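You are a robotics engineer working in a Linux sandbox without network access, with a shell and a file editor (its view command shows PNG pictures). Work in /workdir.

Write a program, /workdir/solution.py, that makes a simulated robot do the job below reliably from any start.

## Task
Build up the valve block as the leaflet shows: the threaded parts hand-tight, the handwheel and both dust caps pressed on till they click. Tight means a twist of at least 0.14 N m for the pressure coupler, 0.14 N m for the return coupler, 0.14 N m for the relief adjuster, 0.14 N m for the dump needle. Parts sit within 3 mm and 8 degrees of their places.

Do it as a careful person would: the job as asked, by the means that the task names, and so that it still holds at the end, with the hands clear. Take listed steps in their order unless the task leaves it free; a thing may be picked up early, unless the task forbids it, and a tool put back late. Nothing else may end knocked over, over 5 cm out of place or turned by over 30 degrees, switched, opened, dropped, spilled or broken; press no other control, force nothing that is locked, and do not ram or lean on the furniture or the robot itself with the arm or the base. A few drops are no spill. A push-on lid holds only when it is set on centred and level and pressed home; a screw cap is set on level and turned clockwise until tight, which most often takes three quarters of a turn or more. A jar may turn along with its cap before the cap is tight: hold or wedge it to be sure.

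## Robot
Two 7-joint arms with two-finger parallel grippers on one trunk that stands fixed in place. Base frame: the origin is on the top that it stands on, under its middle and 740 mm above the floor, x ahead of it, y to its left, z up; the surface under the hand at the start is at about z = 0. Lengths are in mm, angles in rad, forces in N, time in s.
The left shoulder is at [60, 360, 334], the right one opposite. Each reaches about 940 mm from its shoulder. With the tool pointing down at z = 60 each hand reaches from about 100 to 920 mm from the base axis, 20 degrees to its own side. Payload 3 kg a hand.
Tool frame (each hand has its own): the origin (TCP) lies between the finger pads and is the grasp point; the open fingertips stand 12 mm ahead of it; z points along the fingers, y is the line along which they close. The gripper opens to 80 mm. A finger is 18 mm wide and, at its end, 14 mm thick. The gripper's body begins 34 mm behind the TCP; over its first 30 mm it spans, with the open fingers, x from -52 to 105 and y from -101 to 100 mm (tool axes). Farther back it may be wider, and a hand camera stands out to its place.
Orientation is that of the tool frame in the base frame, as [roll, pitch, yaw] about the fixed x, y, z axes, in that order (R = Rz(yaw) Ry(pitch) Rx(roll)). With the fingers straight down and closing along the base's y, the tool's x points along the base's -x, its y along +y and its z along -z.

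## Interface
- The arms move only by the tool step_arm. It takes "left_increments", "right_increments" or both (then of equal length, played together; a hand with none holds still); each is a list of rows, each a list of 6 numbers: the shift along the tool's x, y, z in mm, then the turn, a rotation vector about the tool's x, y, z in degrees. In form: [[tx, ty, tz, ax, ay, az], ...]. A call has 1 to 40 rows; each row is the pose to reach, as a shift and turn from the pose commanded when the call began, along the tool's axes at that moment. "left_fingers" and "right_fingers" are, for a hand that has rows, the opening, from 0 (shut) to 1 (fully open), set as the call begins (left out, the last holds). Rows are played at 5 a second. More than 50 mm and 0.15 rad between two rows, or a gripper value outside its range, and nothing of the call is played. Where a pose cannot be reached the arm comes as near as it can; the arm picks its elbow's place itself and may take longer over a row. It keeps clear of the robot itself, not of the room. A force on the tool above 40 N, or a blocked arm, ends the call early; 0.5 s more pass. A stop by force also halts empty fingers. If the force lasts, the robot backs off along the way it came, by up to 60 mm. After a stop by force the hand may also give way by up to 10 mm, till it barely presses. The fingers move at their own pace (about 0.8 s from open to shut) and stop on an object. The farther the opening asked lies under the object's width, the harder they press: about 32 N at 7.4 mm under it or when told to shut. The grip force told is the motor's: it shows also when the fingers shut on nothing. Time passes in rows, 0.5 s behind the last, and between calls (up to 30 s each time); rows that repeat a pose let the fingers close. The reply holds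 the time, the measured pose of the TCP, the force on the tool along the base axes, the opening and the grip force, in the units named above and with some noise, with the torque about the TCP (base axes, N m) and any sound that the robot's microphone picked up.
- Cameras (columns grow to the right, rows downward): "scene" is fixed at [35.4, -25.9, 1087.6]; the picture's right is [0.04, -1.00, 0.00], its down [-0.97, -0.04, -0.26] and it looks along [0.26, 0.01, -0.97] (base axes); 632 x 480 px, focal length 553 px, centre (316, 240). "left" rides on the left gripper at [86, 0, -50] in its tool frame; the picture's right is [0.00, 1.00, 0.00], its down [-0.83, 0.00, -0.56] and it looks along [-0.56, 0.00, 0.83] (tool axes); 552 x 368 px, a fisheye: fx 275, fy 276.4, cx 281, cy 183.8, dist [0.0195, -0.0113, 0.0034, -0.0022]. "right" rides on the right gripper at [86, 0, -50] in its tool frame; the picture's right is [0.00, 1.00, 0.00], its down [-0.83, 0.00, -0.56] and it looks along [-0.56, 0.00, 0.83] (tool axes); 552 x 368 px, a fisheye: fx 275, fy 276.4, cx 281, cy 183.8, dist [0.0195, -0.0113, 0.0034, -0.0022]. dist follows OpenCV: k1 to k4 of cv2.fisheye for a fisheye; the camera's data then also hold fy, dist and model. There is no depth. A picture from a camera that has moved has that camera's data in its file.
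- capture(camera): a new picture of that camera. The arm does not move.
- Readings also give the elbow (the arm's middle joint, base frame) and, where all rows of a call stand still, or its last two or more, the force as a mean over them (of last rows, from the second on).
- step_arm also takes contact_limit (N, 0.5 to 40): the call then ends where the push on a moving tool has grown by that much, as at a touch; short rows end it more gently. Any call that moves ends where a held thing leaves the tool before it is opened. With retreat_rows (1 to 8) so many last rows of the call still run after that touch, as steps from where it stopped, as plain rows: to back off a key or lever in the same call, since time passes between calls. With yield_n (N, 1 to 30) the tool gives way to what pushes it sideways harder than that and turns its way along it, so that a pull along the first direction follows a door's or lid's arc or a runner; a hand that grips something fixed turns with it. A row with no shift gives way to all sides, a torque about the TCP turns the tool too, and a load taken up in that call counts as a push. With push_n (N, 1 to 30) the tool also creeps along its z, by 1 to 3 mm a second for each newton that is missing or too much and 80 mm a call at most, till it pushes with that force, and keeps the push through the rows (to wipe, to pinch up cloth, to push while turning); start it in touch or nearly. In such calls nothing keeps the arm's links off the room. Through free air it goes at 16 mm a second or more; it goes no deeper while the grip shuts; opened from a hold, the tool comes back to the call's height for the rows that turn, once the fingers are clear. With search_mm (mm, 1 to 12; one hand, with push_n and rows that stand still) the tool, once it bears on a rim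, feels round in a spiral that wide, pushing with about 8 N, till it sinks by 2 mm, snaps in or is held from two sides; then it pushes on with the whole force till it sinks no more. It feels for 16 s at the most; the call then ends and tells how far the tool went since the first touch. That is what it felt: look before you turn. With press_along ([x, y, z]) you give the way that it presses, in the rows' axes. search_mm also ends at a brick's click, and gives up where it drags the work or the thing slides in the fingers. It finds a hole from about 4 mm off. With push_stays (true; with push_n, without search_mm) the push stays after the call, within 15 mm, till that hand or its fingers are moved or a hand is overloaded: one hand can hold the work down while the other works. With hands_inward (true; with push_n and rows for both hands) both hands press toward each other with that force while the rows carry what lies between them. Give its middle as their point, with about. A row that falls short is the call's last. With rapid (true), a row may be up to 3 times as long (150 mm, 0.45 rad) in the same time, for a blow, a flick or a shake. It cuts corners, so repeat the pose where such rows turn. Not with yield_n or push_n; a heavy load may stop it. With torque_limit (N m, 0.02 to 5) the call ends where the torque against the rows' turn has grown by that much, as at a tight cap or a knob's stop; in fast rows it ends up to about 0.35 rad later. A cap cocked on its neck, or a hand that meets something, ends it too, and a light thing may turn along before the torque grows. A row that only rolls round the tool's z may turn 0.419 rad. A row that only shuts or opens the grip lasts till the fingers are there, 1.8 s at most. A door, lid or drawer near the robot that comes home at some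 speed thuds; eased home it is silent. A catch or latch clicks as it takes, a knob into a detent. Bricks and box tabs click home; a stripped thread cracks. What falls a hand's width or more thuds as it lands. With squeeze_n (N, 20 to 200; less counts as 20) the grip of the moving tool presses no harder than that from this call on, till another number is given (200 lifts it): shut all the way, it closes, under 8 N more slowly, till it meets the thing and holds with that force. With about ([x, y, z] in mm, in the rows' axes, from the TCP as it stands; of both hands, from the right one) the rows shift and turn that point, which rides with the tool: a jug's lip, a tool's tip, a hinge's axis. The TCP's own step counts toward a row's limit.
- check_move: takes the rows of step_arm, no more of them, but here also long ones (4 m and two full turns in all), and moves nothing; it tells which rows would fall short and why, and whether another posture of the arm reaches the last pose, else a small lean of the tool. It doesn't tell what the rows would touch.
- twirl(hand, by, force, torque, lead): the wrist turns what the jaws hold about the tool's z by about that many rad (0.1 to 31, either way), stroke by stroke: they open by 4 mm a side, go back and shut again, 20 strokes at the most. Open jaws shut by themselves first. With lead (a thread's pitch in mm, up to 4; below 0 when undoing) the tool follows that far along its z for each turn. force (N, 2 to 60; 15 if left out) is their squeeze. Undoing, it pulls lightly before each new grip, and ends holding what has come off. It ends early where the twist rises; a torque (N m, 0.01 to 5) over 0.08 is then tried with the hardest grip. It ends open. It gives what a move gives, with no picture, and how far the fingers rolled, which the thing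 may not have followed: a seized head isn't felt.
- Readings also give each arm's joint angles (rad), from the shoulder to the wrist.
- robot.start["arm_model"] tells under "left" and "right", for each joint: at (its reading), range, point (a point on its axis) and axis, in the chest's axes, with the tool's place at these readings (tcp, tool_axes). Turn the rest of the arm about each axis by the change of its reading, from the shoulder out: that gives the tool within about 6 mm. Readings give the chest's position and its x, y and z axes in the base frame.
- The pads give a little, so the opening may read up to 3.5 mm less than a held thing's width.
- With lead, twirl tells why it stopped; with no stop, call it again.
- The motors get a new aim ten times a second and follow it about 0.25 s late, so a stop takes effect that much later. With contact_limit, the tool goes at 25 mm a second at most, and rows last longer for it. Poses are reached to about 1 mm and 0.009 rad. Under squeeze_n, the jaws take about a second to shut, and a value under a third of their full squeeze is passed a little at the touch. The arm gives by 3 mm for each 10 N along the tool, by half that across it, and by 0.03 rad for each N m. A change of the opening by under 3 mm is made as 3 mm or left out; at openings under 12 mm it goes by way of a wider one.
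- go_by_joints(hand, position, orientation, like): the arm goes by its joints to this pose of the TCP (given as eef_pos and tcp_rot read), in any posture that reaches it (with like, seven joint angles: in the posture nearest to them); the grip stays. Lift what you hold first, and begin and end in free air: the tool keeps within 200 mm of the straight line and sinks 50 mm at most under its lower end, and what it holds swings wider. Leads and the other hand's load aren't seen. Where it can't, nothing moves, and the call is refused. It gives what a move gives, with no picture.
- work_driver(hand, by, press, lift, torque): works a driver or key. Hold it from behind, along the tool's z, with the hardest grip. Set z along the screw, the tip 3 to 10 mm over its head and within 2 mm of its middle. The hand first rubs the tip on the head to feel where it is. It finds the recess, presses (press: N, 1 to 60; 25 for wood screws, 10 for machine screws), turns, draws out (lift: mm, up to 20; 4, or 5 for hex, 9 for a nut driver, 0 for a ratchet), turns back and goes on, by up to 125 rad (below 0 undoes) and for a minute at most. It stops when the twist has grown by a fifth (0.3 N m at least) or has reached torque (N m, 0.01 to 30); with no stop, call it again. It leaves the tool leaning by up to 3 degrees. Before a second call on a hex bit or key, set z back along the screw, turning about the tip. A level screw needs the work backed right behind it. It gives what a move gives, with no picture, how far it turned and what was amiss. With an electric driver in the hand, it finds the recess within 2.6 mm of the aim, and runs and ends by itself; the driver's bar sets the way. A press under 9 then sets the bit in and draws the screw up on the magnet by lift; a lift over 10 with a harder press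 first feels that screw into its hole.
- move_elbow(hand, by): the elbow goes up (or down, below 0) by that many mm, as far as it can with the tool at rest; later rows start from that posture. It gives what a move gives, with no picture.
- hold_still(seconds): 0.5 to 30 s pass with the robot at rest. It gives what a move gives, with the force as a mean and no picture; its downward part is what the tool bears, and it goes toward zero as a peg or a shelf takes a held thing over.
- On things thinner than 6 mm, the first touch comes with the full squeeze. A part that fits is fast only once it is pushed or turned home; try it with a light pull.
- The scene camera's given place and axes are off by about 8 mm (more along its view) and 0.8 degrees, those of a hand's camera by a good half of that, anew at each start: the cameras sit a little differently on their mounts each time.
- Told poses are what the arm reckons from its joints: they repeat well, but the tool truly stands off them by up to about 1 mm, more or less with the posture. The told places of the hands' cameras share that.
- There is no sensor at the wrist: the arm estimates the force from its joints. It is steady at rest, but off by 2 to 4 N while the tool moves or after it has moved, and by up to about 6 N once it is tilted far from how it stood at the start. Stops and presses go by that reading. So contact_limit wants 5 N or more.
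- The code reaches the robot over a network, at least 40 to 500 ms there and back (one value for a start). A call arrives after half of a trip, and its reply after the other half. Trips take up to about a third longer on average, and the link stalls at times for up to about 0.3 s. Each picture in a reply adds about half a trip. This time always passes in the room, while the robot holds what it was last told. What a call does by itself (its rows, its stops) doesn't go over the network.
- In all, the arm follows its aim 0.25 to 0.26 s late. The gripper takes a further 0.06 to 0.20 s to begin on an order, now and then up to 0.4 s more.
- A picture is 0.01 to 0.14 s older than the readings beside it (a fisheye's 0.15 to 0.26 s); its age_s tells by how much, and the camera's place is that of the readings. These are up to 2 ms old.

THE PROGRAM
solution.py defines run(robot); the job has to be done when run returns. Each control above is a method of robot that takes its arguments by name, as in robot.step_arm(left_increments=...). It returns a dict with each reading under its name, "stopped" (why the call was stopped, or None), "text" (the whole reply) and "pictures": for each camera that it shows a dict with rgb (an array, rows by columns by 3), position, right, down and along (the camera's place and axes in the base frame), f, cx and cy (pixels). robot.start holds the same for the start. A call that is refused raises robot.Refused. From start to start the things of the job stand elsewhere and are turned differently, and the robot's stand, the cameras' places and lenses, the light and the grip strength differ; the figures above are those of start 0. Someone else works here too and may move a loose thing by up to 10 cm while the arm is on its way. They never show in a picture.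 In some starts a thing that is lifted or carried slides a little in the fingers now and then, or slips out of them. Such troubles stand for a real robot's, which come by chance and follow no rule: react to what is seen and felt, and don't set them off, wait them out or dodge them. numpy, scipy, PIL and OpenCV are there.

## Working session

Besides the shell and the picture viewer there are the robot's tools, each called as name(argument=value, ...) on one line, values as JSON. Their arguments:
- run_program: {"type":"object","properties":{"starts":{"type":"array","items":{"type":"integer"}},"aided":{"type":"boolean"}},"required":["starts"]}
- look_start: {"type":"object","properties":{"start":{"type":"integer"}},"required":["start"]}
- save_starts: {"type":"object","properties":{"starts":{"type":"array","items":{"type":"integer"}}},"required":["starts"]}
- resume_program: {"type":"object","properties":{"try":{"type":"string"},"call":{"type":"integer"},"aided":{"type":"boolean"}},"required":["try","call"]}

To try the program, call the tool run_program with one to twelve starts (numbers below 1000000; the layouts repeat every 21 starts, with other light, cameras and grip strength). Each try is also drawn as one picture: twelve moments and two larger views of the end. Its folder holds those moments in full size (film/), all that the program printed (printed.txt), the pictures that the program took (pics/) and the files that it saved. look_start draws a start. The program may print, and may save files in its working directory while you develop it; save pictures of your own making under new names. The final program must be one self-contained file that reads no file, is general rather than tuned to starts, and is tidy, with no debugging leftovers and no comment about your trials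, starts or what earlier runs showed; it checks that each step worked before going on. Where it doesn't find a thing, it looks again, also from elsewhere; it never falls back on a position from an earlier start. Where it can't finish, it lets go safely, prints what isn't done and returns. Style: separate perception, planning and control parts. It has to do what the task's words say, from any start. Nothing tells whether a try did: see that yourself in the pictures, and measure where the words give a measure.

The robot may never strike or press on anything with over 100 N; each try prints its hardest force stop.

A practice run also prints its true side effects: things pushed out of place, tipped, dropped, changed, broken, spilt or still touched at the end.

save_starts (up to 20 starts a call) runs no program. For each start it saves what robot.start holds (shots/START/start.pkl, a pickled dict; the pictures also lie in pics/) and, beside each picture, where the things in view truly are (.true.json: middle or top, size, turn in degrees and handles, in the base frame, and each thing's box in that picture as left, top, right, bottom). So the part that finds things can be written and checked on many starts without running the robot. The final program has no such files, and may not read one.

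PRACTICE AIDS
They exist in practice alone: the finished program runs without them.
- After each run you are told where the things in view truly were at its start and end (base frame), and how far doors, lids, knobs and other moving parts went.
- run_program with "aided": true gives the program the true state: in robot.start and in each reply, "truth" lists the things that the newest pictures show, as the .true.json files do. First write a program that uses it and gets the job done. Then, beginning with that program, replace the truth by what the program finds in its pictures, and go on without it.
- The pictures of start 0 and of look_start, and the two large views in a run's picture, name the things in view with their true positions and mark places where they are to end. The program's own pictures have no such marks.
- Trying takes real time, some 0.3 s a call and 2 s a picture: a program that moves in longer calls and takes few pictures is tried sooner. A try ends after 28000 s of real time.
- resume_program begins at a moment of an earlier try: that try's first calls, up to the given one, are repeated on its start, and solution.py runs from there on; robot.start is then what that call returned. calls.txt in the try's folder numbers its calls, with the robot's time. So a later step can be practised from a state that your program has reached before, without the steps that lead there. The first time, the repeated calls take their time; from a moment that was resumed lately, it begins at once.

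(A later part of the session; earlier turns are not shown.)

```bash
cd /workdir && cat lib.py p8.py p3.py p4.py t7.py; ls runs; ls runs/017_start0; cat runs/017_start0/log.txt | cut -c1-220 | head -120
```

```text
import pickle,time,sys,glob,json,os
for f in sorted(glob.glob('/workdir/src/[0-4]*.py')): exec(compile(open(f).read(),f,'exec'))
np.set_printoptions(precision=2,suppress=True,linewidth=200)
L=pickle.load(open('/workdir/layouts.pkl','rb'))
START=pickle.load(open('/workdir/shots/0/start.pkl','rb'))
def block_of(layout):
    b=[x for x in L[layout%21] if 'board' in x['name']][0]; return np.array(b['centre'][:2])+[0,235 if 'coup' in b['name'] else -235]
def toolpose(now,h): return Pose(np.array(now[h+'_eef_pos'],float),Rotation.from_euler('xyz',now[h+'_tcp_rot']).as_matrix())
def oldview(s):
    v=View(s['hand'],s,toolpose(s['now'],s['hand']),CAMERA,s['now'][s['hand']+'_width']); v.tag=s['tag']; v.truth=s['truth']; v.width=s['now'][s['hand']+'_width']; v.raw=s['rgb']
    return v
def draw(v,items,k=2,box=None):
    im=cv2.resize(v.raw[...,::-1],None,fx=k,fy=k,interpolation=cv2.INTER_CUBIC)
    for pts,col in items:
        for u in (v.project(pts)+0.5)*k-0.5:
            if np.abs(u).max()<9000: cv2.circle(im,(int(round(u[0])),int(round(u[1]))),0 if k<3 else 1,col,-1)
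    return im
def sheet(ims,cols,name='v/a.png'):
    H=max(i.shape[0] for i in ims); W=max(i.shape[1] for i in ims)
    ims=[cv2.copyMakeBorder(i,0,H-i.shape[0],0,W-i.shape[1],0) for i in ims]
    while len(ims)%cols: ims.append(ims[0]*0)
    cv2.imwrite(name,np.vstack([np.hstack(ims[i:i+cols]) for i in range(0,len(ims),cols)]))
def edges(s,step=1.5):
    pts=[]
    if s.rounding==s.half[0]:
        a=np.radians(np.arange(0,360,10))
        for z in (-1,1): pts.append(s.pose.apply(np.c_[np.cos(a)*s.half[0],np.sin(a)*s.half[0],0*a+z*s.half[2]]))
    else:
        for ax in range(3):
            for u,v in grid((-1,1),(-1,1)):
                q=np.zeros((int(2*s.half[ax]/step)+2,3)); q[:,ax]=np.linspace(-1,1,len(q)); q[:,(ax+1)%3]=u; q[:,(ax+2)%3]=v; pts.append(s.pose.apply(q*s.half))
    return np.vstack(pts)
def load(d,tags=None):
    seats,places,lf=pickle.load(open('/workdir/cal.pkl','rb'))[d]; S=pickle.load(open(d+'/shots.pkl','rb')); V=[]
    for s in S:
        if tags is None or s['tag'].split()[0] in tags:
            v=oldview(s); v.camera=v.tool@Pose(*seats[v.hand]); V.append(v)
    return V,Bench(Pose(*places),Pose(*lf))
def crop(v,P,half,size,items=(),up=UP):
    """perspective crop about P, half mm wide, with `up` upward"""
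    z=unit(P-v.camera.p); x=unit(np.cross(z,up)); y=np.cross(z,x); g=np.linspace(-half,half,size)
    pts=P+g[None,:,None]*x+g[:,None,None]*y; px=v.project(pts).astype(np.float32)
    im=cv2.remap(np.ascontiguousarray(v.raw[...,::-1]),px,None,cv2.INTER_CUBIC); D=np.linalg.norm(P-v.camera.p)
    for q,col in items:
        d=q-v.camera.p; u=np.c_[d@x,d@y]/(d@z)[:,None]*D
        for a in (u+half)/(2*half)*(size-1):
            if np.abs(a).max()<5000: cv2.circle(im,(int(round(a[0])),int(round(a[1]))),0,col,-1)
    return im
from p6 import *
def panel(c,it,size=230,half=32):
    v=c.view; raw=v.raw; a=viz(c); out=[]
    p,l,w,worth=c.probes(it); r=c.read(v.project(p+it.centre),l); e=l>=len(MATERIALS)
    for k,im in enumerate(a):
        v.raw=np.ascontiguousarray(im[...,::-1]); out.append(crop(v,it.centre,half,size,[(p[e]+it.centre,(0,0,255))] if k==2 else []))
    v.raw=raw; cv2.putText(out[1],'%.0f+%.0f/%.0f'%((r*w)[~e].sum(),(r*w)[e].sum(),worth),(3,14),0,0.5,(0,255,255))
    return np.vstack(out)
if __name__=='__main__':
  ims=[]
  for d,xy in (('runs/014_start1',(-30,84)),('runs/015_start32',(66,44))):
    V,B=load(d,('survey','calib','close')); T=truth_of(d); it=min(T,key=lambda i:np.linalg.norm((i.centre-B.block.p)[:2]-xy))
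    V=sorted([v for v in V if v.sees(it.centre[None]+UP*10,B.fixed())[0]],key=lambda v:np.linalg.norm(v.camera.p-it.centre))[:7]
    ims+=[panel(Clues(v,B,RIG.outline()),it) for v in V]
  sheet(ims,7)
from p1 import *
def truth_items(v):
    out=[]
    for x in v.truth or []:
        if x['name'] in BYNAME and not any(np.linalg.norm(o.centre-x['centre'])<4 for o in out): out.append(true_item(x))
    return out
if __name__=='__main__':
  D={m:[] for m in MATERIALS+('mat',)}
  for d in RUNS:
    V,B=load(d,('close','low'))
    for v in V:
        T=truth_items(v); tn=tints(v.rgb)
        g=v.rgb[::8,::8].reshape(-1,3); g=tints(g); g=g[g[:,0]<-0.3]; ref=np.median(g[:,2]) if len(g)>50 else None
        if ref is None: continue
        D['mat'].append(g[::20]-[0,0,ref])
        for it in T:
            if it.tilt>1 or np.linalg.norm(it.centre-v.camera.p)>200: continue
            eye=it.pose.inverse().apply(v.camera.p)-it.kind.height/2*UP; P=it.pose@level(0,0,0,np.degrees(np.arctan2(eye[1],eye[0])))
            s,m,a,e,l=sketch(it.kind,round(angle_between(eye,UP)),int(np.linalg.norm(eye)))
            pts=P.apply(s[:,:3]); n=s[:,3:]@P.R.T; r=unit(pts-v.camera.p); refl=r-2*(r*n).sum(1)[:,None]*n
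            m=m+(np.isin(m,METALS)&(refl[:,2]<0))
            ok=v.sees(pts+0.5*n,B.things()+[so for o in T if o is not it for so in o.solids()])
            px=v.project(pts); dist=np.linalg.norm(px[:,None]-v.project(P.apply(e[:,:3])),axis=-1).min(1); ok&=dist>2
            c=sample(tn,px)-[0,0,ref]
            for k,name in enumerate(MATERIALS): D[name].append(c[ok&(m==k)])
  ims=[]
  for k in D:
    c=np.vstack(D[k]); D[k]=c; print(k,len(c),'med',np.median(c,0),'sd',(np.percentile(c,84,0)-np.percentile(c,16,0))/2,'p3',np.percentile(c,3,0),'p97',np.percentile(c,97,0))
    H=np.histogram2d(-c[:,1],c[:,0],150,[[-1.5,2],[-1.5,2]])[0]; im=cv2.resize(np.uint8(255*np.sqrt(H/H.max())),None,fx=2,fy=2); im=cv2.cvtColor(im,cv2.COLOR_GRAY2BGR); cv2.line(im,(128,0),(128,300),(0,0,150)); cv2.line(im,(0,128),(300,128),(0,0,150)); cv2.putText(im,k,(5,15),0,0.5,(0,255,255)); ims.append(im)
  sheet(ims,4); pickle.dump(D,open('tints.pkl','wb'))
from p3 import *
RIG=Rig(Fake)
def viz(c):
    H,W=c.view.open.shape; l=c.layers.reshape(-1,H,W).astype(float)
    g=lambda i: np.clip(l[i]-128,0,127)*2
    a=np.dstack([np.maximum(g(0),g(7)),np.maximum.reduce([g(0),g(4),g(8),g(3)/2]),np.maximum.reduce([g(0),g(6),g(4),g(8)])]).astype(np.uint8)
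    e=np.uint8(np.clip(2*np.hypot(l[-2]-128,l[-1]-128),0,255))
    return [c.view.raw[...,::-1],a,cv2.cvtColor(e,8)]
if __name__=='__main__':
    ims=[]
    for d,k in zip(RUNS[2:7],(3,5,8,2,11)):
        V,B=load(d,(sys.argv[1],)); t=time.time(); c=Clues(V[k],B,RIG.outline()); print(time.time()-t); ims+=viz(c)
    sheet(ims,3)
from lib import *
exec(open('src/50_rig.py').read()); exec(open('dev/d1.py').read())
class Fake:
    start=START
def setup(l):
    rig=Rig(Fake); rig.reply=dict(START)
    for h in HANDS: rig.reply[h+'_joint angles']=PARKED
    bench=true_bench(L[l]); return rig,bench,Planner(rig,bench)
def chain(plan,step,item,always=False):
    bench=plan.bench; out=[]; t=time.time(); loud=always
    for k in range(4):
        r=plan.transfer(item,plan.seat_targets(step)); final=r is not None
        r=r or plan.restaging(item)
        if r is None: out.append('NONE'); loud=True; break
        pick,g=r.pick,r.grasp; held=Item(item.kind,pick.goal.inverse()@g.part.pose); pl=plan.placing(pick.hand,held,g.width,r.targets)
        if pl is None: out.append('flaky'); loud=True; continue
        out.append(f"[{pick.hand} {angle_between(pick.goal.z,-UP):.0f}>{angle_between(pl.goal.z,-UP):.0f} c{g.cost:.1f} {pick.cost:.1f} {pl.cost:.1f} tcp{held.pose.inverse().p.round()} len{bearing(item.kind,held.pose)[1]} to{(pl.goal@held.pose).p.round()}]")
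        loud|=g.cost>1.9 or pick.cost>4 or pl.cost>4 or not final or item.tilt>5
        if final: break
        bench.loose.remove(item); item=Item(item.kind,pl.goal@held.pose); item.pose.p[2]-=1; bench.loose.append(item)
    bench.loose.remove(item); t=time.time()-t
    return (' '.join(out)+f' {t:.1f}s') if loud or t>4 else None
if __name__=='__main__':
  for l in map(int,sys.argv[1:]):
    rig,bench,plan=setup(l)
    for step in STEPS:
        item=[i for i in bench.loose if i.kind is step.kind][0]
        if item.tilt:
            f=Item(item.kind,Pose(item.centre,np.eye(3))@level(0,0,0,180)@Pose(-item.centre,np.eye(3))@item.pose); bench.loose.remove(item); bench.loose.append(f)
            print(l,step,item.centre,'flipped',chain(plan,step,f)); bench.loose.append(item)
        s=chain(plan,step,item)
        if s: print(l,step,item.centre,round(item.tilt),s,flush=True)
        new=Item(step.kind,bench.seat(step,step.home)); bench.fitted.append(new)
        if step.fastening=='screw':
            try: r,s,o=plan.turning(step,new)
            except Trouble as e: print(l,e)
003_start0
004_start0
005_start0
006_start2
007_start0
008_start0
009_start20
010_start5
011_start0
012_start0
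013_start0
013_start10
013_start3
013_start4
013_start7
013_start8
014_start1
014_start10
015_start21
015_start25
015_start29
015_start30
015_start32
015_start33
015_start34
015_start35
015_start36
015_start38
015_start40
015_start41
016_start25
016_start35
016_start41
017_start0
017_start3
calls.txt
film
film.png
log.txt
meta.pkl
pics
printed.txt
solution.py
    1.4 #1     step_arm left [579.7 213.5 350.5] yaw-180 w 80.0 F [-1.0, -0.3, -0.3] M [0.06, -0.04, -0.05]   
   97.8 #67 block [289.8 -80.2   0. ] leaflet [484.8 -48.3   0. ]
  224.8 #129 survey missing [] [('relief adjuster', [212.0, -446.0, 19.0], 0, 0.59), ('dump handwheel', [268.0, 311.0, 8.0], 0, 0.83), ('return dust cap', [400.0, -244.0, 12.0], 0, 0.84), ('pressure dust cap', [146.0, -2
  224.8 #129 ===== check poppet at P
  252.9 #138 inspect check poppet c[437. 181.  21.] tilt0.0 m0.40 s565 ERR[0. 0. 0.] ttilt0
  252.9 #138 pick left pitch 0 w7.0 o24.0 cost 0.0 0.3 cpu 67
  257.5 #140     step_arm left [437.1 181.1  62.9] yaw-165 w 24.1 F [0.2, 0.3, 0.2] M [0.13, 0.04, 0.01]   
  259.6 #143     step_arm left [436.9 180.9  64.3] yaw-165 w 24.1 F [-0.2, 0.3, 0.4] M [0.11, 0.01, 0.02]   
  261.4 #144     step_arm left [437.7 181.5  36.8] yaw-165 w 24.1 F [0.5, -0.2, 0.4] M [0.0, 0.04, -0.05]   
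  262.6 #145     step_arm left [436.7 181.4  36.7] yaw-165 w 6.5 F [0.4, -0.4, 0.3] M [0.03, 0.01, -0.05]   
  264.9 #146     step_arm left [437.1 181.  116.8] yaw-165 w 6.5 F [-0.4, -1.0, -1.0] M [0.12, 0.1, -0.03]   
  264.9 #146 insert
  268.6 #148     step_arm left [317.6 -45.6 105. ] yaw165 w 6.5 F [0.2, -0.6, 1.0] M [0.18, -0.03, -0.05]   
  269.7 #150 held moved [-2.2  0.   1.3] 8.1 deg | now check poppet c[318.9 -46.2  87.9] tilt7.8 m0.00 s0 ERR[-2.1 -0.7  2.1] ttilt1 | was  ERR[ 0.1 -0.7  0.8] ttilt1 drift [ 0.1  0.2 -0.2]
  271.0 #151     step_arm left [319.  -43.6 106.4] yaw165 w 6.5 F [0.6, -1.1, 0.2] M [0.11, 0.17, -0.04]   
  275.4 #152     step_arm left [320.1 -44.9  83.5] yaw165 w 6.5 F [3.0, -0.3, 2.3] M [0.07, -0.07, -0.04]  stopped in row 19 (left hand): the force on the tool changed by as much as was asked; the commanded pose now lies
  276.9 #153     step_arm left [317.3 -42.8 105.2] yaw165 w 6.5 F [-0.8, -1.3, 0.0] M [0.17, 0.01, -0.16]   
  278.0 #155 held moved [-0.9  0.   0.8] 2.7 deg | now check poppet c[317.1 -43.3  87.2] tilt2.4 m0.00 s0 ERR[-2.7 -0.7  2.4] ttilt8 | was  ERR[-1.8 -0.7  1.6] ttilt8 drift [ 0.1  0.1 -0.1]
  279.1 #156     step_arm left [317.6 -44.  107.8] yaw165 w 6.5 F [-0.1, -0.1, -0.3] M [-0.06, 0.05, -0.17]   
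  282.4 #157     step_arm left [319.3 -44.5  92.3] yaw165 w 6.5 F [2.0, -0.9, 2.1] M [0.07, -0.12, -0.19]  stopped in row 14 (left hand): the force on the tool changed by as much as was asked; the commanded pose now lies
  283.6 #158     step_arm left [316.4 -43.3 106.6] yaw165 w 6.5 F [0.5, -0.8, -0.9] M [0.11, 0.11, -0.17]   
  284.6 #160 held moved [ 2.   0.  -2.8] 4.5 deg | now check poppet c[314.2 -43.   91.6] tilt4.4 m0.00 s0 ERR[-0.3 -0.9 -0.7] ttilt11 | was  ERR[-2.3 -0.9  2.1] ttilt11 drift [ 0.  -0.1  0. ]
  285.7 #161     step_arm left [320.  -44.1 104.5] yaw165 w 6.5 F [0.5, -1.1, 0.6] M [-0.02, -0.03, -0.02]   
  290.5 #162     step_arm left [320.8 -45.   74.5] yaw165 w 6.5 F [2.3, -0.9, 0.9] M [0.15, 0.0, -0.02]   
  291.6 #163     step_arm left [320.8 -44.8  73.3] yaw165 w 20.4 F [-0.1, -0.4, 0.3] M [0.11, 0.05, -0.01]   
  293.2 #164     step_arm left [318.6 -44.4 115. ] yaw165 w 20.4 F [0.2, -1.7, 0.4] M [0.08, 0.08, 0.07]   
  295.9 #166     step_arm left [341.8 -25.5 144.1] yaw148 w 80.0 F [0.1, 0.0, 0.5] M [0.02, -0.06, -0.02]   
  300.5 #171 seated check poppet at P 30 foot [-0.6  3.  25.5] check poppet c[317.2 -41.2  46.5] tilt0.0 m0.00 s0 ERR[-0.8  2.8 -4.5] ttilt0
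  300.5 #171 ===== check poppet at T
  307.1 #177 inspect check poppet c[423.8 314.2  21. ] tilt0.0 m0.41 s491 ERR[-0.2  0.2  0. ] ttilt0
  307.1 #177 pick left pitch 0 w7.0 o24.0 cost 0.0 0.8 cpu 71
  311.7 #179     step_arm left [424.2 314.9  64.2] yaw165 w 24.4 F [0.6, -0.5, 1.4] M [0.07, 0.03, -0.06]   
  313.9 #182     step_arm left [424.2 313.7  63.3] yaw165 w 24.4 F [0.9, -0.6, 0.7] M [0.05, 0.04, -0.07]   
  315.6 #183     step_arm left [423.8 313.7  36.9] yaw165 w 24.4 F [1.3, 0.0, 1.5] M [0.05, 0.07, -0.05]   
  316.8 #184     step_arm left [423.7 313.7  36.7] yaw165 w 6.5 F [1.3, 0.0, 1.5] M [0.05, 0.09, -0.04]   
  319.1 #185     step_arm left [423.9 314.3 117.8] yaw165 w 6.5 F [0.6, -1.5, 0.6] M [0.15, 0.04, -0.01]   
  319.1 #185 insert
  324.4 #188     step_arm left [ 317.3 -115.6  104.9] yaw105 w 6.5 F [-0.2, 0.7, 1.1] M [-0.17, 0.02, -0.03]   
  325.4 #190 held moved [-0.4 -0.  -0.6] 1.3 deg | now check poppet c[ 317.6 -116.    89.6] tilt1.2 m0.00 s0 ERR[-0.8 -0.6 -0.6] ttilt0 | was  ERR[-0.4 -0.6  0. ] ttilt0 drift [-0.1  0.1  0. ]
  326.6 #191     step_arm left [ 317.4 -116.1  103.9] yaw105 w 6.5 F [-0.2, 0.6, 1.8] M [-0.15, -0.06, 0.0]   
  331.1 #192     step_arm left [ 318.  -116.4   74.9] yaw105 w 6.5 F [-1.1, -0.2, 0.7] M [0.1, -0.13, 0.0]   
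  332.1 #193     step_arm left [ 318.  -116.5   74.9] yaw105 w 20.4 F [-1.2, -0.1, 1.1] M [0.09, -0.15, 0.0]   
  333.6 #194     step_arm left [ 317.9 -115.2  114.4] yaw105 w 20.4 F [0.7, -0.3, 0.3] M [-0.05, 0.08, -0.08]   
  336.2 #196     step_arm left [ 348.1 -116.8  154.5] yaw120 w 80.0 F [-0.8, -2.0, 0.9] M [0.1, -0.1, -0.04]   
  341.2 #201 seated check poppet at T 30 foot [-4.5  2.4 27.6] check poppet c[ 313.4 -113.8   48.6] tilt0.0 m0.00 s0 ERR[-4.6  2.2 -2.4] ttilt0
  341.2 #201 ===== relief poppet at RELIEF
  364.1 #213 inspect relief poppet c[189.8  76.2  21. ] tilt0.0 m0.72 s1023 ERR[-0.2  0.2  0. ] ttilt0
  364.1 #213 pick left pitch 0 w9.0 o26.4 cost 0.0 1.6 cpu 82
  364.1 #213   !! go_by_joints left the robot refused: it found no way there; nothing moved [181.9  50.9  98.6] [-0.52, 1.14, 1.49, 2.68, -1.28, 1.29, -2.35] [-0.81, 1.06, 1.6, 2.87, -1.4, 1.09, -2.16]
  364.1 #213   !! go_by_joints left the robot refused: it found no way there; nothing moved [181.9  50.9  98.6] [-0.52, 1.14, 1.49, 2.68, -1.28, 1.29, -2.35] [-0.81, 1.06, 1.6, 2.87, -1.4, 1.09, -2.16]
  364.1 #213   !! go_by_joints left the robot refused: it found no way there; nothing moved [181.9  50.9  98.6] [-0.52, 1.14, 1.49, 2.68, -1.28, 1.29, -2.35] [-0.81, 1.06, 1.6, 2.87, -1.4, 1.09, -2.16]
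  364.1 #213   !! go_by_joints left the robot refused: it found no way there; nothing moved [181.9  50.9  98.6] [-0.52, 1.14, 1.49, 2.68, -1.28, 1.29, -2.35] [-0.81, 1.06, 1.6, 2.87, -1.4, 1.09, -2.16]
  364.1 #213 PRINT relief poppet at RELIEF: the robot refused: it found no way there; nothing moved
  364.1 #213 ===== relief poppet at RELIEF
  383.8 #224 inspect relief poppet c[189.8  75.8  21. ] tilt0.0 m0.69 s1004 ERR[-0.2 -0.2  0. ] ttilt0
  383.8 #224 pick right pitch 0 w9.0 o26.4 cost 0.0 1.3 cpu 84
  398.3 #230     step_arm right [189.6  75.9  64.4] yaw-75 w 26.6 F [1.7, 0.2, -0.9] M [-0.14, 0.42, 0.02]   
  400.4 #233     step_arm right [189.8  76.7  63.5] yaw-75 w 26.6 F [-0.2, 0.5, -0.8] M [-0.13, 0.2, 0.01]   
  402.2 #234     step_arm right [188.9  75.7  36.5] yaw-75 w 26.6 F [1.5, -0.6, 0.6] M [-0.08, 0.15, 0.14]   
  403.3 #235     step_arm right [188.6  75.7  36.3] yaw-75 w 7.9 F [0.0, 0.8, -1.7] M [-0.24, -0.01, 0.17]   
  405.7 #236     step_arm right [189.8  75.9 117.5] yaw-75 w 7.9 F [2.7, -0.5, -2.0] M [0.08, 0.34, -0.01]   
  405.7 #236 insert
  410.7 #239     step_arm right [261.4 -43.8 105.1] yaw-105 w 7.9 F [1.4, 0.4, -1.6] M [-0.06, 0.28, -0.13]   
  411.7 #241 held moved [-0.7  0.   0.3] 2.7 deg | now relief poppet c[261.9 -43.2  89. ] tilt2.6 m0.00 s0 ERR[-0.8  0.3 -0. ] ttilt0 | was  ERR[-0.   0.3 -0.3] ttilt0 drift [-0.5  0.5  0. ]
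  412.8 #242     step_arm right [261.6 -43.8 104.6] yaw-104 w 7.9 F [1.2, -1.1, -1.9] M [0.04, 0.15, -0.08]   
  417.2 #243     step_arm right [261.1 -43.3  82.2] yaw-104 w 7.9 F [1.8, -0.6, -1.9] M [0.07, 0.17, -0.13]  stopped in row 18 (right hand): the force on the tool changed by as much as was asked; the commanded pose now l
  418.7 #244     step_arm right [260.8 -44.4 104.6] yaw-105 w 7.9 F [1.0, 1.1, -0.9] M [-0.2, 0.14, 0.0]   
  419.8 #246 held moved [-0.1  0.  -0.3] 0.4 deg | now relief poppet c[261.  -43.7  89.1] tilt0.7 m0.00 s0 ERR[-1.3  0.4 -0.1] ttilt2 | was  ERR[-1.1  0.4  0.2] ttilt2 drift [-0.5  0.7  0. ]
  420.8 #247     step_arm right [260.5 -45.4 104.3] yaw-105 w 7.9 F [1.3, -0.1, -1.9] M [-0.19, 0.23, 0.01]   
  425.1 #248     step_arm right [261.1 -43.9  83.1] yaw-105 w 7.9 F [1.0, 3.4, -1.5] M [-0.08, 0.0, 0.05]  stopped in row 18 (right hand): the force on the tool changed by as much as was asked; the commanded pose now lie
  426.7 #249     step_arm right [260.5 -46.2 104.4] yaw-104 w 7.9 F [1.0, 0.3, -1.1] M [-0.09, 0.06, -0.04]   
  427.7 #251 held moved [ 0.2 -0.   0. ] 0.9 deg | now relief poppet c[260.7 -46.1  88.9] tilt1.1 m0.00 s0 ERR[-0.8  0.6  0.1] ttilt3 | was  ERR[-1.1  0.6  0.1] ttilt3 drift [-0.5  0.3  0. ]
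  428.9 #252     step_arm right [261.3 -42.8 104.4] yaw-104 w 7.9 F [0.3, -1.7, -2.3] M [0.12, -0.02, 0.03]   
  433.1 #253     step_arm right [261.4 -43.1  78.6] yaw-105 w 7.9 F [2.2, 0.8, -1.5] M [0.02, 0.4, 0.0]   
  434.0 #254     step_arm right [261.4 -43.1  78.6] yaw-105 w 22.1 F [2.2, 0.5, -1.3] M [0.0, 0.38, 0.0]   
  435.4 #255     step_arm right [261.9 -44.8 113.9] yaw-104 w 22.1 F [1.5, 1.1, -1.4] M [-0.23, 0.15, -0.09]   
  439.0 #257     step_arm right [217.  -32.1 147.8] yaw-32 w 80.0 F [-0.4, 1.0, -2.8] M [-0.08, -0.11, -0.02]   
  445.0 #263 seated relief poppet at RELIEF 30 foot [-0.9  1.2 29.7] relief poppet c[260.9 -43.   50.7] tilt0.0 m0.02 s8 ERR[-1.1  1.  -0.3] ttilt0
  445.0 #263 ===== check spring at P
  445.0 #263 inspect None
  486.9 #271 inspect check spring c[160.6 -33.4  16. ] tilt0.0 m0.54 s592 ERR[-0.4 -0.4  0. ] ttilt0
  486.9 #271 pick right pitch 0 w13.6 o31.6 cost 0.0 1.7 cpu 167
  491.9 #273     step_arm right [160.9 -33.5  53.7] yaw-150 w 31.3 F [0.1, 1.2, 0.4] M [-0.21, 0.05, 0.12]   
  494.1 #276     step_arm right [161.  -33.6  54.1] yaw-150 w 31.3 F [-0.2, 1.7, -1.0] M [-0.25, 0.03, 0.12]   
  496.0 #277     step_arm right [160.7 -33.6  25.8] yaw-150 w 31.3 F [1.1, 0.5, -0.7] M [-0.05, 0.19, 0.03]   
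  497.2 #278     step_arm right [160.6 -33.6  25.8] yaw-150 w 12.9 F [1.0, 0.4, -0.6] M [-0.03, 0.18, 0.03]   
  499.5 #279     step_arm right [161.6 -33.2 107.6] yaw-150 w 12.9 F [1.3, 0.3, -1.9] M [-0.1, 0.31, -0.05]   
  499.5 #279 insert
  501.7 #281     step_arm right [315.7 -44.3 106.7] yaw-165 w 12.9 F [-0.2, 0.1, -0.6] M [-0.06, 0.14, 0.06]   
  502.8 #283 held moved [-1.4  0.   1.4] 8.1 deg | now check spring c[317.7 -43.9  95.2] tilt8.1 m0.00 s0 ERR[-1.7 -0.3  1.8] ttilt0 | was  ERR[-0.3 -0.3  0.4] ttilt0 drift [-0.3 -0.3  0.2]
  504.1 #284     step_arm right [317.5 -44.2 107.4] yaw-165 w 12.9 F [-0.1, -0.3, -2.2] M [0.09, 0.21, 0.07]   
  506.5 #285     step_arm right [317.7 -43.9  98. ] yaw-165 w 12.9 F [2.4, 0.0, 0.3] M [0.05, 0.57, 0.0]  stopped in row 9 (right hand): the force on the tool changed by as much as was asked; the commanded pose now lies 
  507.4 #286     step_arm right [316.8 -45.3 107.4] yaw-165 w 12.9 F [0.6, 0.0, -2.7] M [-0.04, 0.3, -0.13]   
  508.5 #288 held moved [-1.7 -0.   1.2] 7.6 deg | now check spring c[318.4 -44.5  94.5] tilt7.8 m0.00 s0 ERR[-3.  -0.2  3.1] ttilt8 | was  ERR[-1.2 -0.2  1.9] ttilt8 drift [-0.4  0.2 -0.1]
  509.8 #289     step_arm right [316.4 -44.4 108.9] yaw-165 w 12.9 F [0.9, 0.0, -2.7] M [-0.15, 0.24, -0.09]   
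  514.2 #290     step_arm right [316.3 -43.8  84.3] yaw-165 w 12.9 F [0.1, -0.8, -0.6] M [0.0, 0.14, -0.02]  stopped in row 19 (right hand): the force on the tool changed by as much as was asked; the commanded pose now l
  515.9 #291     step_arm right [315.4 -44.6 108.9] yaw-165 w 12.9 F [0.2, 0.8, -1.5] M [-0.18, 0.18, -0.08]   
  516.9 #293 held moved [-0.7 -0.   0.1] 2.7 deg | now check spring c[316.1 -44.4  95.5] tilt3.0 m0.00 s0 ERR[-4.2 -0.2  3.4] ttilt16 | was  ERR[-3.6 -0.2  3.3] ttilt16 drift [-0.1  0.1  0. ]
  518.0 #294     step_arm right [319.  -44.5 110. ] yaw-165 w 12.9 F [1.2, -0.5, -1.7] M [-0.09, 0.25, -0.04]   
  522.6 #295     step_arm right [318.  -43.2  83.1] yaw-165 w 12.9 F [-1.6, 0.7, -1.1] M [-0.13, 0.11, -0.04]  stopped in row 20 (right hand): the force on the tool changed by as much as was asked; the commanded pose now
  523.6 #296     step_arm right [318.  -43.2  83. ] yaw-165 w 26.8 F [-0.4, 1.1, -1.8] M [-0.12, 0.1, -0.04]   
  524.9 #297     step_arm right [317.8 -44.3 116.6] yaw-165 w 26.8 F [0.5, 0.5, -0.9] M [0.04, 0.05, 0.12]   
  527.9 #299     step_arm right [357.8 -45.8 153.7] yaw-148 w 80.0 F [-0.3, 0.7, -1.4] M [-0.06, 0.17, -0.22]   
  532.8 #304 seated check spring at P 42 foot [ 0.3 -5.4 44.7] check spring c[318.1 -49.6  60.7] tilt0.0 m0.14 s73 ERR[  5.1  -4.6 -14.3] ttilt15
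  532.8 #304 ===== check spring at T
  558.7 #321   !! go_by_joints left the robot refused: it found no way there; nothing moved [167.6 -81.5 166.3] [1.91, -0.03, -0.59, 2.66, -0.17, 0.32, -2.78] [1.19, 0.01, 0.43, 2.65, 0.03, 0.26, -3.23]
  560.6 #322   !! go_by_joints left the robot refused: it found no way there; nothing moved [ 105.6 -100.5  166.9] [1.97, -0.01, -0.5, 2.65, -0.09, 0.3, -3.0] [1.19, 0.01, 0.43, 2.65, 0.03, 0.26, -3.23]
  560.6 #322   !! go_by_joints left the robot refused: it found no way there; nothing moved [ 105.6 -100.5  166.9] [1.97, -0.01, -0.5, 2.65, -0.09, 0.3, -3.0] [1.58, 0.0, -0.04, 2.65, -0.03, 0.28, -3.11]
  560.6 #322   !! go_by_joints left the robot refused: it found no way there; nothing moved [ 105.6 -100.5  166.9] [1.97, -0.01, -0.5, 2.65, -0.09, 0.3, -3.0] [1.58, 0.0, -0.04, 2.65, -0.03, 0.28, -3.11]
  560.6 #322 searched check spring ['check spring c[ 260.6 -159.4   76. ] tilt0.0 m0.13 s81 ERR[ -52.4 -114.4    1. ] ttilt15']
  584.6 #332 inspect None
  596.6 #340 inspect None
  607.0 #348 inspect None
  634.3 #367 searched check spring ['check spring c[ 238.2 -188.6   26. ] tilt0.0 m0.13 s26 ERR[ -74.8 -143.6  -49. ] ttilt15']
  660.9 #376 inspect check spring c[ 243.4 -172.6   16.8] tilt90.0 m0.15 s188 ERR[ -69.6 -127.6  -58.2] ttilt15
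  660.9 #376 PRINT check spring at T: found no way to take the check spring
  660.9 #376 ===== check spring at T
  674.4 #384 inspect check spring c[ 259.  -183.     6.8] tilt90.0 m0.20 s193 ERR[ -54.  -138.   -68.2] ttilt15
  674.4 #384 PRINT check spring at T: found no way to take the check spring
  674.4 #384 ===== check spring at T
```

```bash
cd /workdir && cat dev/rig0.py; grep -m3 "commanded pose now" runs/017_start0/log.txt | cut -c150-; sed -n 140,165p runs/017_start0/calls.txt | cut -c1-260; cat dev/d1.py p1.py p6.py
```

```text
import pickle,time
np.set_printoptions(precision=2,suppress=True,linewidth=200)
PARK=np.array([-1.0,-0.3,0,1.9,0,1.5,0])
def other(h): return HANDS[1-HANDS.index(h)]
class Rig:
    def __init__(s,robot):
        s.robot=robot; s.now=robot.start; s.chain={h:Chain(h,robot.start) for h in HANDS}
        s.aim={h:s.pose(h) for h in HANDS}; s.shots=[]; s.truth={}
        s.fixed=mast_solids()+foot_solids(s.chain['left'].shoulder)+foot_solids(s.chain['right'].shoulder)
    def pose(s,h): return Pose(np.array(s.now[h+'_eef_pos'],float),Rotation.from_euler('xyz',s.now[h+'_tcp_rot']).as_matrix())
    def q(s,h): return np.array(s.now[h+'_joint angles'])
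    def call(s,name,**k):
        s.now=getattr(s.robot,name)(**k); return s.now
    def extra(s): return {k:v for k,v in s.now.items() if (k not in s.robot.start or k=='stopped') and 'joints allow' not in k and 'mean force' not in k and 'stopped in' not in k and v is not None and k!='truth'}
    def say(s,h,tag): print(f"{s.now['clock']:6.1f} {tag}",h,s.pose(h).p,'off',s.pose(h).p-s.aim[h].p,'F',s.now[h+'_contact_force'],'M',s.now[h+'_moment'],'w',s.now[h+'_width'],s.now[h+'_gripper_force'],s.extra())
    def space(s,h,solids,width,held=None):
        o=other(h); c,r,_=s.chain[o].spheres([s.q(o)],gripper_spheres(80))
        t=gripper_spheres(width)
        if held is not None: t=np.r_[t,held]
        return Space(s.chain[h],t,s.fixed+solids,(c[0],r))
    def travel(s,h,goal,space,pose=None):
        for attempt in range(6):
            path=space.route(s.q(h),goal,15+8*attempt)
            if path is None: continue
            a=s.q(h)
            try:
              for b in path:
                n=int(np.ceil(np.abs(b-a).max()/1.6))
                for q in np.linspace(a,b,n+1)[1:]:
                    T=s.chain[h].tool(q)
                    if pose is not None and np.allclose(q,goal): T=pose
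                    s.call('go_by_joints',hand=h,position=T.p.tolist(),orientation=Rotation.from_matrix(T.R).as_euler('xyz').tolist(),like=q.tolist())
                    s.aim[h]=T
                    if np.abs(s.q(h)-q).max()>0.1 or s.now['stopped']: print('posture differs',q,s.q(h),s.now['stopped'])
                a=b
              return
            except s.robot.Refused as e:
                print('refused',s.q(h),q); s.glide(h,s.aim[h].shifted(40*UP))
        raise Trouble('no route')
    def glide(s,h,T,step=20,width=None,hold=0,**k):
        A=s.aim[h]; d=A.R.T@(T.p-A.p); rv=Rotation.from_matrix(A.R.T@T.R).as_rotvec()
        n=int(max(1,np.ceil(np.linalg.norm(d)/step),np.ceil(np.linalg.norm(rv)/0.14)))
        rows=[(np.r_[d,np.degrees(rv)]*min(1,i/n)).tolist() for i in range(1,n+1+hold)]
        k[h+'_increments']=rows
        if width is not None: k[h+'_fingers']=width/80
        s.call('step_arm',**k)
        s.aim[h]=s.pose(h) if s.now['stopped'] or 'push_n' in k else T
    def fingers(s,h,w,**k): s.glide(h,s.aim[h],width=w,**k)
    def snap(s,h,tag='',still=True):
        if still: s.call('hold_still',seconds=0.5)
        r=s.robot.capture(camera=h); pic=dict(r['pictures'][h]); pic.update(tag=tag,hand=h,truth=r.get('truth'),now={k:v for k,v in s.now.items() if k not in('truth','pictures','text')})
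        s.shots.append(pic); return pic
    def save(s): pickle.dump(s.shots,open('shots.pkl','wb'))
    def options(s,h,space,poses,backs,costs,per=8):
        C=s.chain[h]; p=np.array([T.p for T in poses]); R=np.array([T.R for T in poses]); backs=np.array(backs,float)
        ok=np.flatnonzero((space.tool_clearance(p,R)>0)&(space.tool_clearance(p+backs,R)>0))
        if not len(ok): return []
        i=np.repeat(ok,per); seeds=C.seeds(p[i]); seeds[::per]=s.q(h)
        q,g=C.solve(p[i],R[i],seeds); i,q=i[g],q[g]
        if not len(i): return []
        q2,g=C.solve(p[i]+backs[i],R[i],q,10,0)
        cl=np.minimum(space.clearance(q),space.clearance(q2)); room=np.minimum(C.room(q),C.room(q2))
        g&=(cl>0)&(room>0.06)&(np.abs(q2-q).max(1)<0.6)
        cost=np.array(costs)[i]+np.linalg.norm(q2-s.q(h),axis=1)*0.3+4*np.clip(0.35-room,0,1)+0.1*np.clip(10-cl,0,10)+3*(np.abs(q[:,4])>1.8)
        return sorted([(cost[k],h,i[k],q2[k],q[k]) for k in np.flatnonzero(g)],key=lambda a:a[0])
n the tool changed by as much as was asked; the commanded pose now lies on the row's line, as far along as the tool got 
n the tool changed by as much as was asked; the commanded pose now lies on the row's line, as far along as the tool got 
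e on the tool changed by as much as was asked; the commanded pose now lies on the row's line, as far along as the tool got 
140 257.5 s step_arm
141 258.5 s hold_still
142 258.6 s capture
143 259.6 s step_arm
144 261.4 s step_arm
145 262.6 s step_arm
146 264.9 s step_arm
147 267.1 s go_by_joints
148 268.6 s step_arm
149 269.7 s hold_still
150 269.8 s capture
151 271.0 s step_arm
152 275.4 s step_arm
153 276.9 s step_arm
154 278.0 s hold_still
155 278.1 s capture
156 279.1 s step_arm
157 282.4 s step_arm
158 283.6 s step_arm
159 284.6 s hold_still
160 284.7 s capture
161 285.7 s step_arm
162 290.5 s step_arm
163 291.6 s step_arm
164 293.2 s step_arm
165 294.6 s go_by_joints


import pickle,time,os
np.set_printoptions(precision=2,suppress=True,linewidth=200)
BYNAME={k.name:k for k in KINDS}
def true_bench(T):
    lf=[x for x in T if x['name']=='leaflet'][0]
    b=[x for x in T if 'board' in x['name']][0]; bc=np.array(b['centre'][:2])+[0,235 if 'coup' in b['name'] else -235]
    B=Bench(level(*bc),level(*lf['centre'][:2],0,lf['yaw']+90)@level(-94.3,0))
    for x in T:
        if x['name'] in BYNAME and not any(np.linalg.norm(y.centre[:2]-x['centre'][:2])<5 for y in B.loose): B.loose.append(true_item(x))
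    return B
def true_item(x,flip=0):
    k=BYNAME[x['name']]; R=turn('z',x['yaw']+90+flip)@turn('y',x['tilt']) if x['tilt'] else np.eye(3)
    return Item(k,Pose(np.array(x['centre'])-R[:,2]*k.height/2,R))
def layout_of(robot):
    L=pickle.load(open('/workdir/layouts.pkl','rb')); t0=[t for t in robot.start['truth'] if t['name']=='leaflet' or 1][0]
    return [T for T in L.values() if any(x['name']==t0['name'] and np.abs(np.subtract(x['centre'],t0['centre'])).max()<2 for x in T)][0]
from t7 import *
RUNS=sorted(glob.glob('runs/014*')+glob.glob('runs/015*'))
if __name__=='__main__':
  CAL={}
  for d in RUNS:
    st=int(d.split('start')[1]); S=pickle.load(open(d+'/shots.pkl','rb')); true=true_bench(L[st%21]); t=time.time()
    V=[oldview(s) for s in S if s['tag']=='overview']; b=Bench(); mounts={h:CAMERA for h in HANDS}
    b.block=find_block(V)
    if not b.block: print(st,len(V),'missing'); continue
    e0=(b.block.p-true.block.p)[:2].round(); t1=time.time()-t
    b.leaflet=find_leaflet(V,b.block); 
    err=lambda: np.r_[(true.leaflet.inverse()@b.leaflet).p[:2],np.degrees((true.leaflet.inverse()@b.leaflet).R[1,0])].round(1)
    l0=err(); t2=time.time()-t
    V+=[oldview(s) for s in S if s['tag']=='calib']
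    share=calibrate(V,b,mounts)
    b.leaflet=find_leaflet(V,b.block)
    print(st,len(V),e0,'leaf',l0,err(),'cal',np.r_[(b.block.p-true.block.p)[:2],np.degrees(b.block.R[1,0])].round(1),round(share,2),'t %.1f %.1f %.1f'%(t1,t2,time.time()-t))
    CAL[d]=({h:(mounts[h].p,mounts[h].R) for h in HANDS},(b.block.p,b.block.R),(b.leaflet.p,b.leaflet.R))
  pickle.dump(CAL,open('cal.pkl','wb'))
from p4 import *
def truth_of(d):
    st=int(d.split('start')[1]); return true_bench(L[st%21]).loose
def describe(i): return f"{i.kind.name[:12]}/{i.tilt:.0f} s{i.support:.0f} m{i.match:.2f}"
if __name__=='__main__':
  for d in RUNS[int(sys.argv[1])::2]:
    V,B=load(d,('survey','calib')); T=truth_of(d); t=time.time()
    C=[Clues(v,B,RIG.outline()) for v in V]; t1=time.time()-t; log=[]
    F=discover(C,B,B.block.p[0]+np.arange(-290,330,4.),B.block.p[1]+np.arange(-600,600,4.),log); t2=time.time()-t
    print(d[5:],len(V),len(log),'t %.1f %.1f'%(t1,t2)); good=[]; err=[]; rej=[]
    for p,h,fits in log:
        i=fits[0]; ds=[np.linalg.norm((i.centre-x.centre)[:2]) for x in T]; j=int(np.argmin(ds)); x=T[j]
        ok=ds[j]<4 and x.kind is i.kind and abs(x.tilt-i.tilt)<20
        if ok and i.match>0.2:
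            good.append(j); err.append((round(i.match,2),round(ds[j],1)))
            if len(fits)>1 and fits[1].support>0.85*i.support: print('   close call',describe(i),describe(fits[1]))
        elif i.match>0.2 or ok: print('   BAD',(p-B.block.p)[:2].round(),round(h,2),[describe(f) for f in fits[:2]],'true',x.kind.name,round(x.tilt),round(ds[j]))
        else: rej.append(round(i.match,2))
    print('   missing',[T[j].kind.name for j in range(len(T)) if j not in good],'min match',min(err)[0],'max err',max(e[1] for e in err),'rejected',sorted(rej)[-3:],flush=True)
```

```bash
cd /workdir && grep " off " runs/013_start0/printed.txt | cut -c1-150 | head -60; grep " off " runs/012_start0/printed.txt | cut -c1-150 | head -40
```

```text
 765.5 needle right [ 261.9 -115.4   89.9] off [-0.1  0.6 -0.1] F [-1.2, 0.6, -0.3] M [-0.11, 0.08, -0.04] w 26.1 0.0 {}
 775.0 twirl right [ 261.8 -116.5   90.1] off [-0.2 -0.5  0.1] F [1.0, 0.9, -1.3] M [-0.13, 0.24, -0.28] w 25.3 0.0 {'fingers rolled': 1.292, 'strokes
 786.8 twirl right [ 261.9 -116.7   89.5] off [-0.1 -0.7 -0.6] F [0.4, 1.4, -2.2] M [-0.29, 0.05, 0.15] w 25.3 0.1 {'fingers rolled': 1.292, 'strokes'
 798.9 twirl right [ 261.7 -116.4   89.5] off [-0.3 -0.4  0. ] F [0.7, 0.2, -2.4] M [0.01, 0.39, -0.06] w 25.3 0.0 {'fingers rolled': 1.292, 'strokes'
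 811.6 twirl right [ 261.7 -116.4   89.3] off [-0.3 -0.4 -0.2] F [1.0, 1.7, -2.6] M [-0.23, 0.1, -0.04] w 25.3 0.0 {'fingers rolled': 1.292, 'strokes'
 832.3 shut right [ 331.1 -433.3   54. ] off [ 0.1 -0.3  0. ] F [0.8, -0.1, -0.8] M [0.06, 0.16, 0.12] w 29.1 32.2 {}
 833.9 lifted right [ 330.4 -433.3  108.8] off [-0.6 -0.3 -0.2] F [0.8, 0.3, -4.0] M [-0.15, 0.1, 0.16] w 29.1 31.8 {}
 840.6 over right [343.3 -74.4 129. ] off [ 25.3 -30.4   1. ] F [-0.7, 0.4, -2.0] M [-0.04, -0.06, -0.15] w 0.0 25.3 {}
 843.9 in right [343.4 -74.5  89.6] off [ 25.4 -30.5   0.6] F [0.7, 0.6, -2.0] M [-0.07, 0.07, 0.04] w 0.0 25.3 {}
 847.1 twirl 1.6 right [343.4 -74.4  89.7] off [ 25.4 -30.4   0.7] F [0.9, 0.6, -1.9] M [-0.08, 0.08, 0.03] w 0.0 25.1 {'stopped': 'the jaws are shut,
 851.2 twirl 2 right [318.2 -44.7  89.9] off [ 0.2 -0.7  0.2] F [0.2, 1.7, -1.2] M [-0.26, 0.08, 0.02] w 0.0 25.2 {'stopped': 'the jaws are shut, and 
 855.2 twirl 2.5 right [317.9 -43.1  89.9] off [-0.1  0.9  0. ] F [0.1, 0.6, -2.4] M [-0.13, 0.11, 0.08] w 0.0 24.3 {'stopped': 'the jaws are shut, an
 859.2 twirl 3 right [318.2 -44.1  90. ] off [ 0.2 -0.1  0.1] F [0.7, -1.2, -2.3] M [0.01, 0.21, 0.06] w 0.0 25.1 {'stopped': 'the jaws are shut, and 
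 863.2 twirl 3 right [318.2 -44.1  90. ] off [ 0.2 -0.1  0. ] F [0.7, -1.0, -2.2] M [0.0, 0.21, 0.05] w 0.0 24.7 {'stopped': 'the jaws are shut, and h
 867.1 twirl 3 right [317.  -44.3  90. ] off [-1.  -0.3  0. ] F [1.1, 0.7, -1.5] M [-0.17, 0.22, 0.06] w 0.0 24.1 {'stopped': 'the jaws are shut, and 
 871.1 twirl 3 right [318.1 -44.   89.9] off [ 0.1  0.  -0.1] F [-1.0, 0.3, -1.1] M [-0.16, 0.08, 0.03] w 0.0 25.5 {'stopped': 'the jaws are shut, and
 875.1 twirl 3 right [318.  -44.   89.9] off [0. 0. 0.] F [-0.2, 0.1, -2.4] M [-0.12, 0.18, 0.03] w 0.0 25.2 {'stopped': 'the jaws are shut, and hold 
 879.1 twirl 3 right [318.  -44.   89.9] off [0. 0. 0.] F [-0.2, -0.1, -2.3] M [-0.09, 0.18, 0.03] w 0.0 25.5 {'stopped': 'the jaws are shut, and hold
 883.0 twirl 3 right [318.2 -43.9  89.8] off [ 0.2  0.1 -0.1] F [0.3, 1.0, -2.0] M [-0.23, 0.21, 0.07] w 0.0 24.9 {'stopped': 'the jaws are shut, and 
 887.0 twirl 3 right [318.1 -44.1  89.8] off [ 0.1 -0.1  0. ] F [0.8, 1.2, -3.1] M [-0.24, 0.27, 0.09] w 0.0 25.4 {'stopped': 'the jaws are shut, and 
 891.0 twirl 3 right [318.2 -44.1  89.8] off [ 0.2 -0.1  0. ] F [1.1, -0.4, -2.1] M [-0.12, 0.33, 0.06] w 0.0 25.3 {'stopped': 'the jaws are shut, and
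 911.5 shut left [269.7 310.6  15.5] off [0. 0. 0.] F [0.6, 0.6, 0.9] M [0.11, 0.23, -0.16] w 38.5 32.2 {}
 913.1 lifted left [295.7 303.8  62.2] off [ 0.14 -0.08 -0.43] F [-0.5, -0.1, -0.7] M [0.26, 0.12, -0.16] w 38.5 32.0 {}
 921.3 over left [ 262.5 -116.3  127.3] off [ 0.5 -0.3  0.3] F [0.1, 0.6, 0.4] M [0.08, 0.11, -0.14] w 38.5 31.9 {}
 924.0 touch left [ 262.3 -116.1  103.1] off [0. 0. 0.] F [1.3, 0.4, 0.9] M [0.14, 0.22, -0.15] w 38.5 31.6 {'stopped': "stopped in row 10 (left hand)
 927.7 push 10 left [ 262.7 -116.5  103. ] off [0. 0. 0.] F [1.2, 0.2, 8.6] M [0.15, 0.17, -0.13] w 38.5 31.4 {}
 930.2 push 16 left [ 263.  -116.7  102.9] off [0. 0. 0.] F [0.2, 2.2, 14.8] M [0.15, 0.21, -0.14] w 38.5 32.2 {}
 932.8 push 22 left [ 262.8 -116.4  101.7] off [0. 0. 0.] F [-1.3, 6.7, 21.2] M [0.27, 0.2, -0.06] w 38.7 31.7 {'heard': 'snap'}
 935.4 push 28 left [ 262.9 -116.4  101.5] off [0. 0. 0.] F [-2.3, 8.4, 27.8] M [0.26, 0.19, -0.13] w 38.5 32.5 {}
 956.1 shut right [ 145.6 -212.5   15.1] off [-0.4  0.1 -1. ] F [0.4, -0.7, -0.4] M [-0.24, 0.3, -0.17] w 29.2 32.6 {}
 957.7 lifted right [ 172.2 -206.    61.6] off [-0.36 -0.12 -1.03] F [-0.1, -1.3, -2.5] M [-0.01, 0.24, -0.02] w 29.2 32.2 {}
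 965.8 over right [318.  -43.7 145. ] off [0.  0.3 0. ] F [-0.2, 1.8, -0.8] M [-0.11, 0.15, 0.01] w 29.2 32.3 {}
 969.1 touch right [318.1 -43.8 105.6] off [ 0.1  0.2 -0.4] F [-0.3, -1.1, -1.2] M [0.06, 0.12, -0.2] w 29.2 32.0 {}
 972.8 push 10 right [318.9 -43.9  80.7] off [0. 0. 0.] F [-1.5, -0.9, 11.5] M [-0.12, 0.2, -0.1] w 29.2 31.7 {}
 975.3 push 16 right [319.2 -43.6  80.6] off [0. 0. 0.] F [-0.7, -1.6, 15.4] M [-0.13, 0.26, -0.07] w 29.2 31.7 {}
 977.9 push 22 right [319.4 -43.5  80.4] off [0. 0. 0.] F [-1.5, -2.5, 21.8] M [-0.18, 0.28, -0.06] w 29.2 31.9 {}
 980.4 push 28 right [320.1 -43.4  80. ] off [0. 0. 0.] F [-3.4, -1.5, 27.5] M [-0.12, 0.09, -0.08] w 29.2 32.1 {}
 995.2 shut right [ 400.3 -244.    18.9] off [ 0.3  0.  -0.1] F [0.5, -0.2, 0.5] M [-0.11, 0.1, 0.13] w 24.1 32.7 {}
 996.8 lifted right [ 399.5 -244.    73.4] off [-0.5  0.  -0.6] F [0.5, 0.4, -2.2] M [-0.03, 0.24, 0.04] w 24.1 31.4 {}
1002.7 over right [ 318.3 -116.   139.2] off [0.3 0.  0.2] F [0.4, 1.3, -1.0] M [-0.17, 0.25, -0.03] w 24.1 32.0 {}
```

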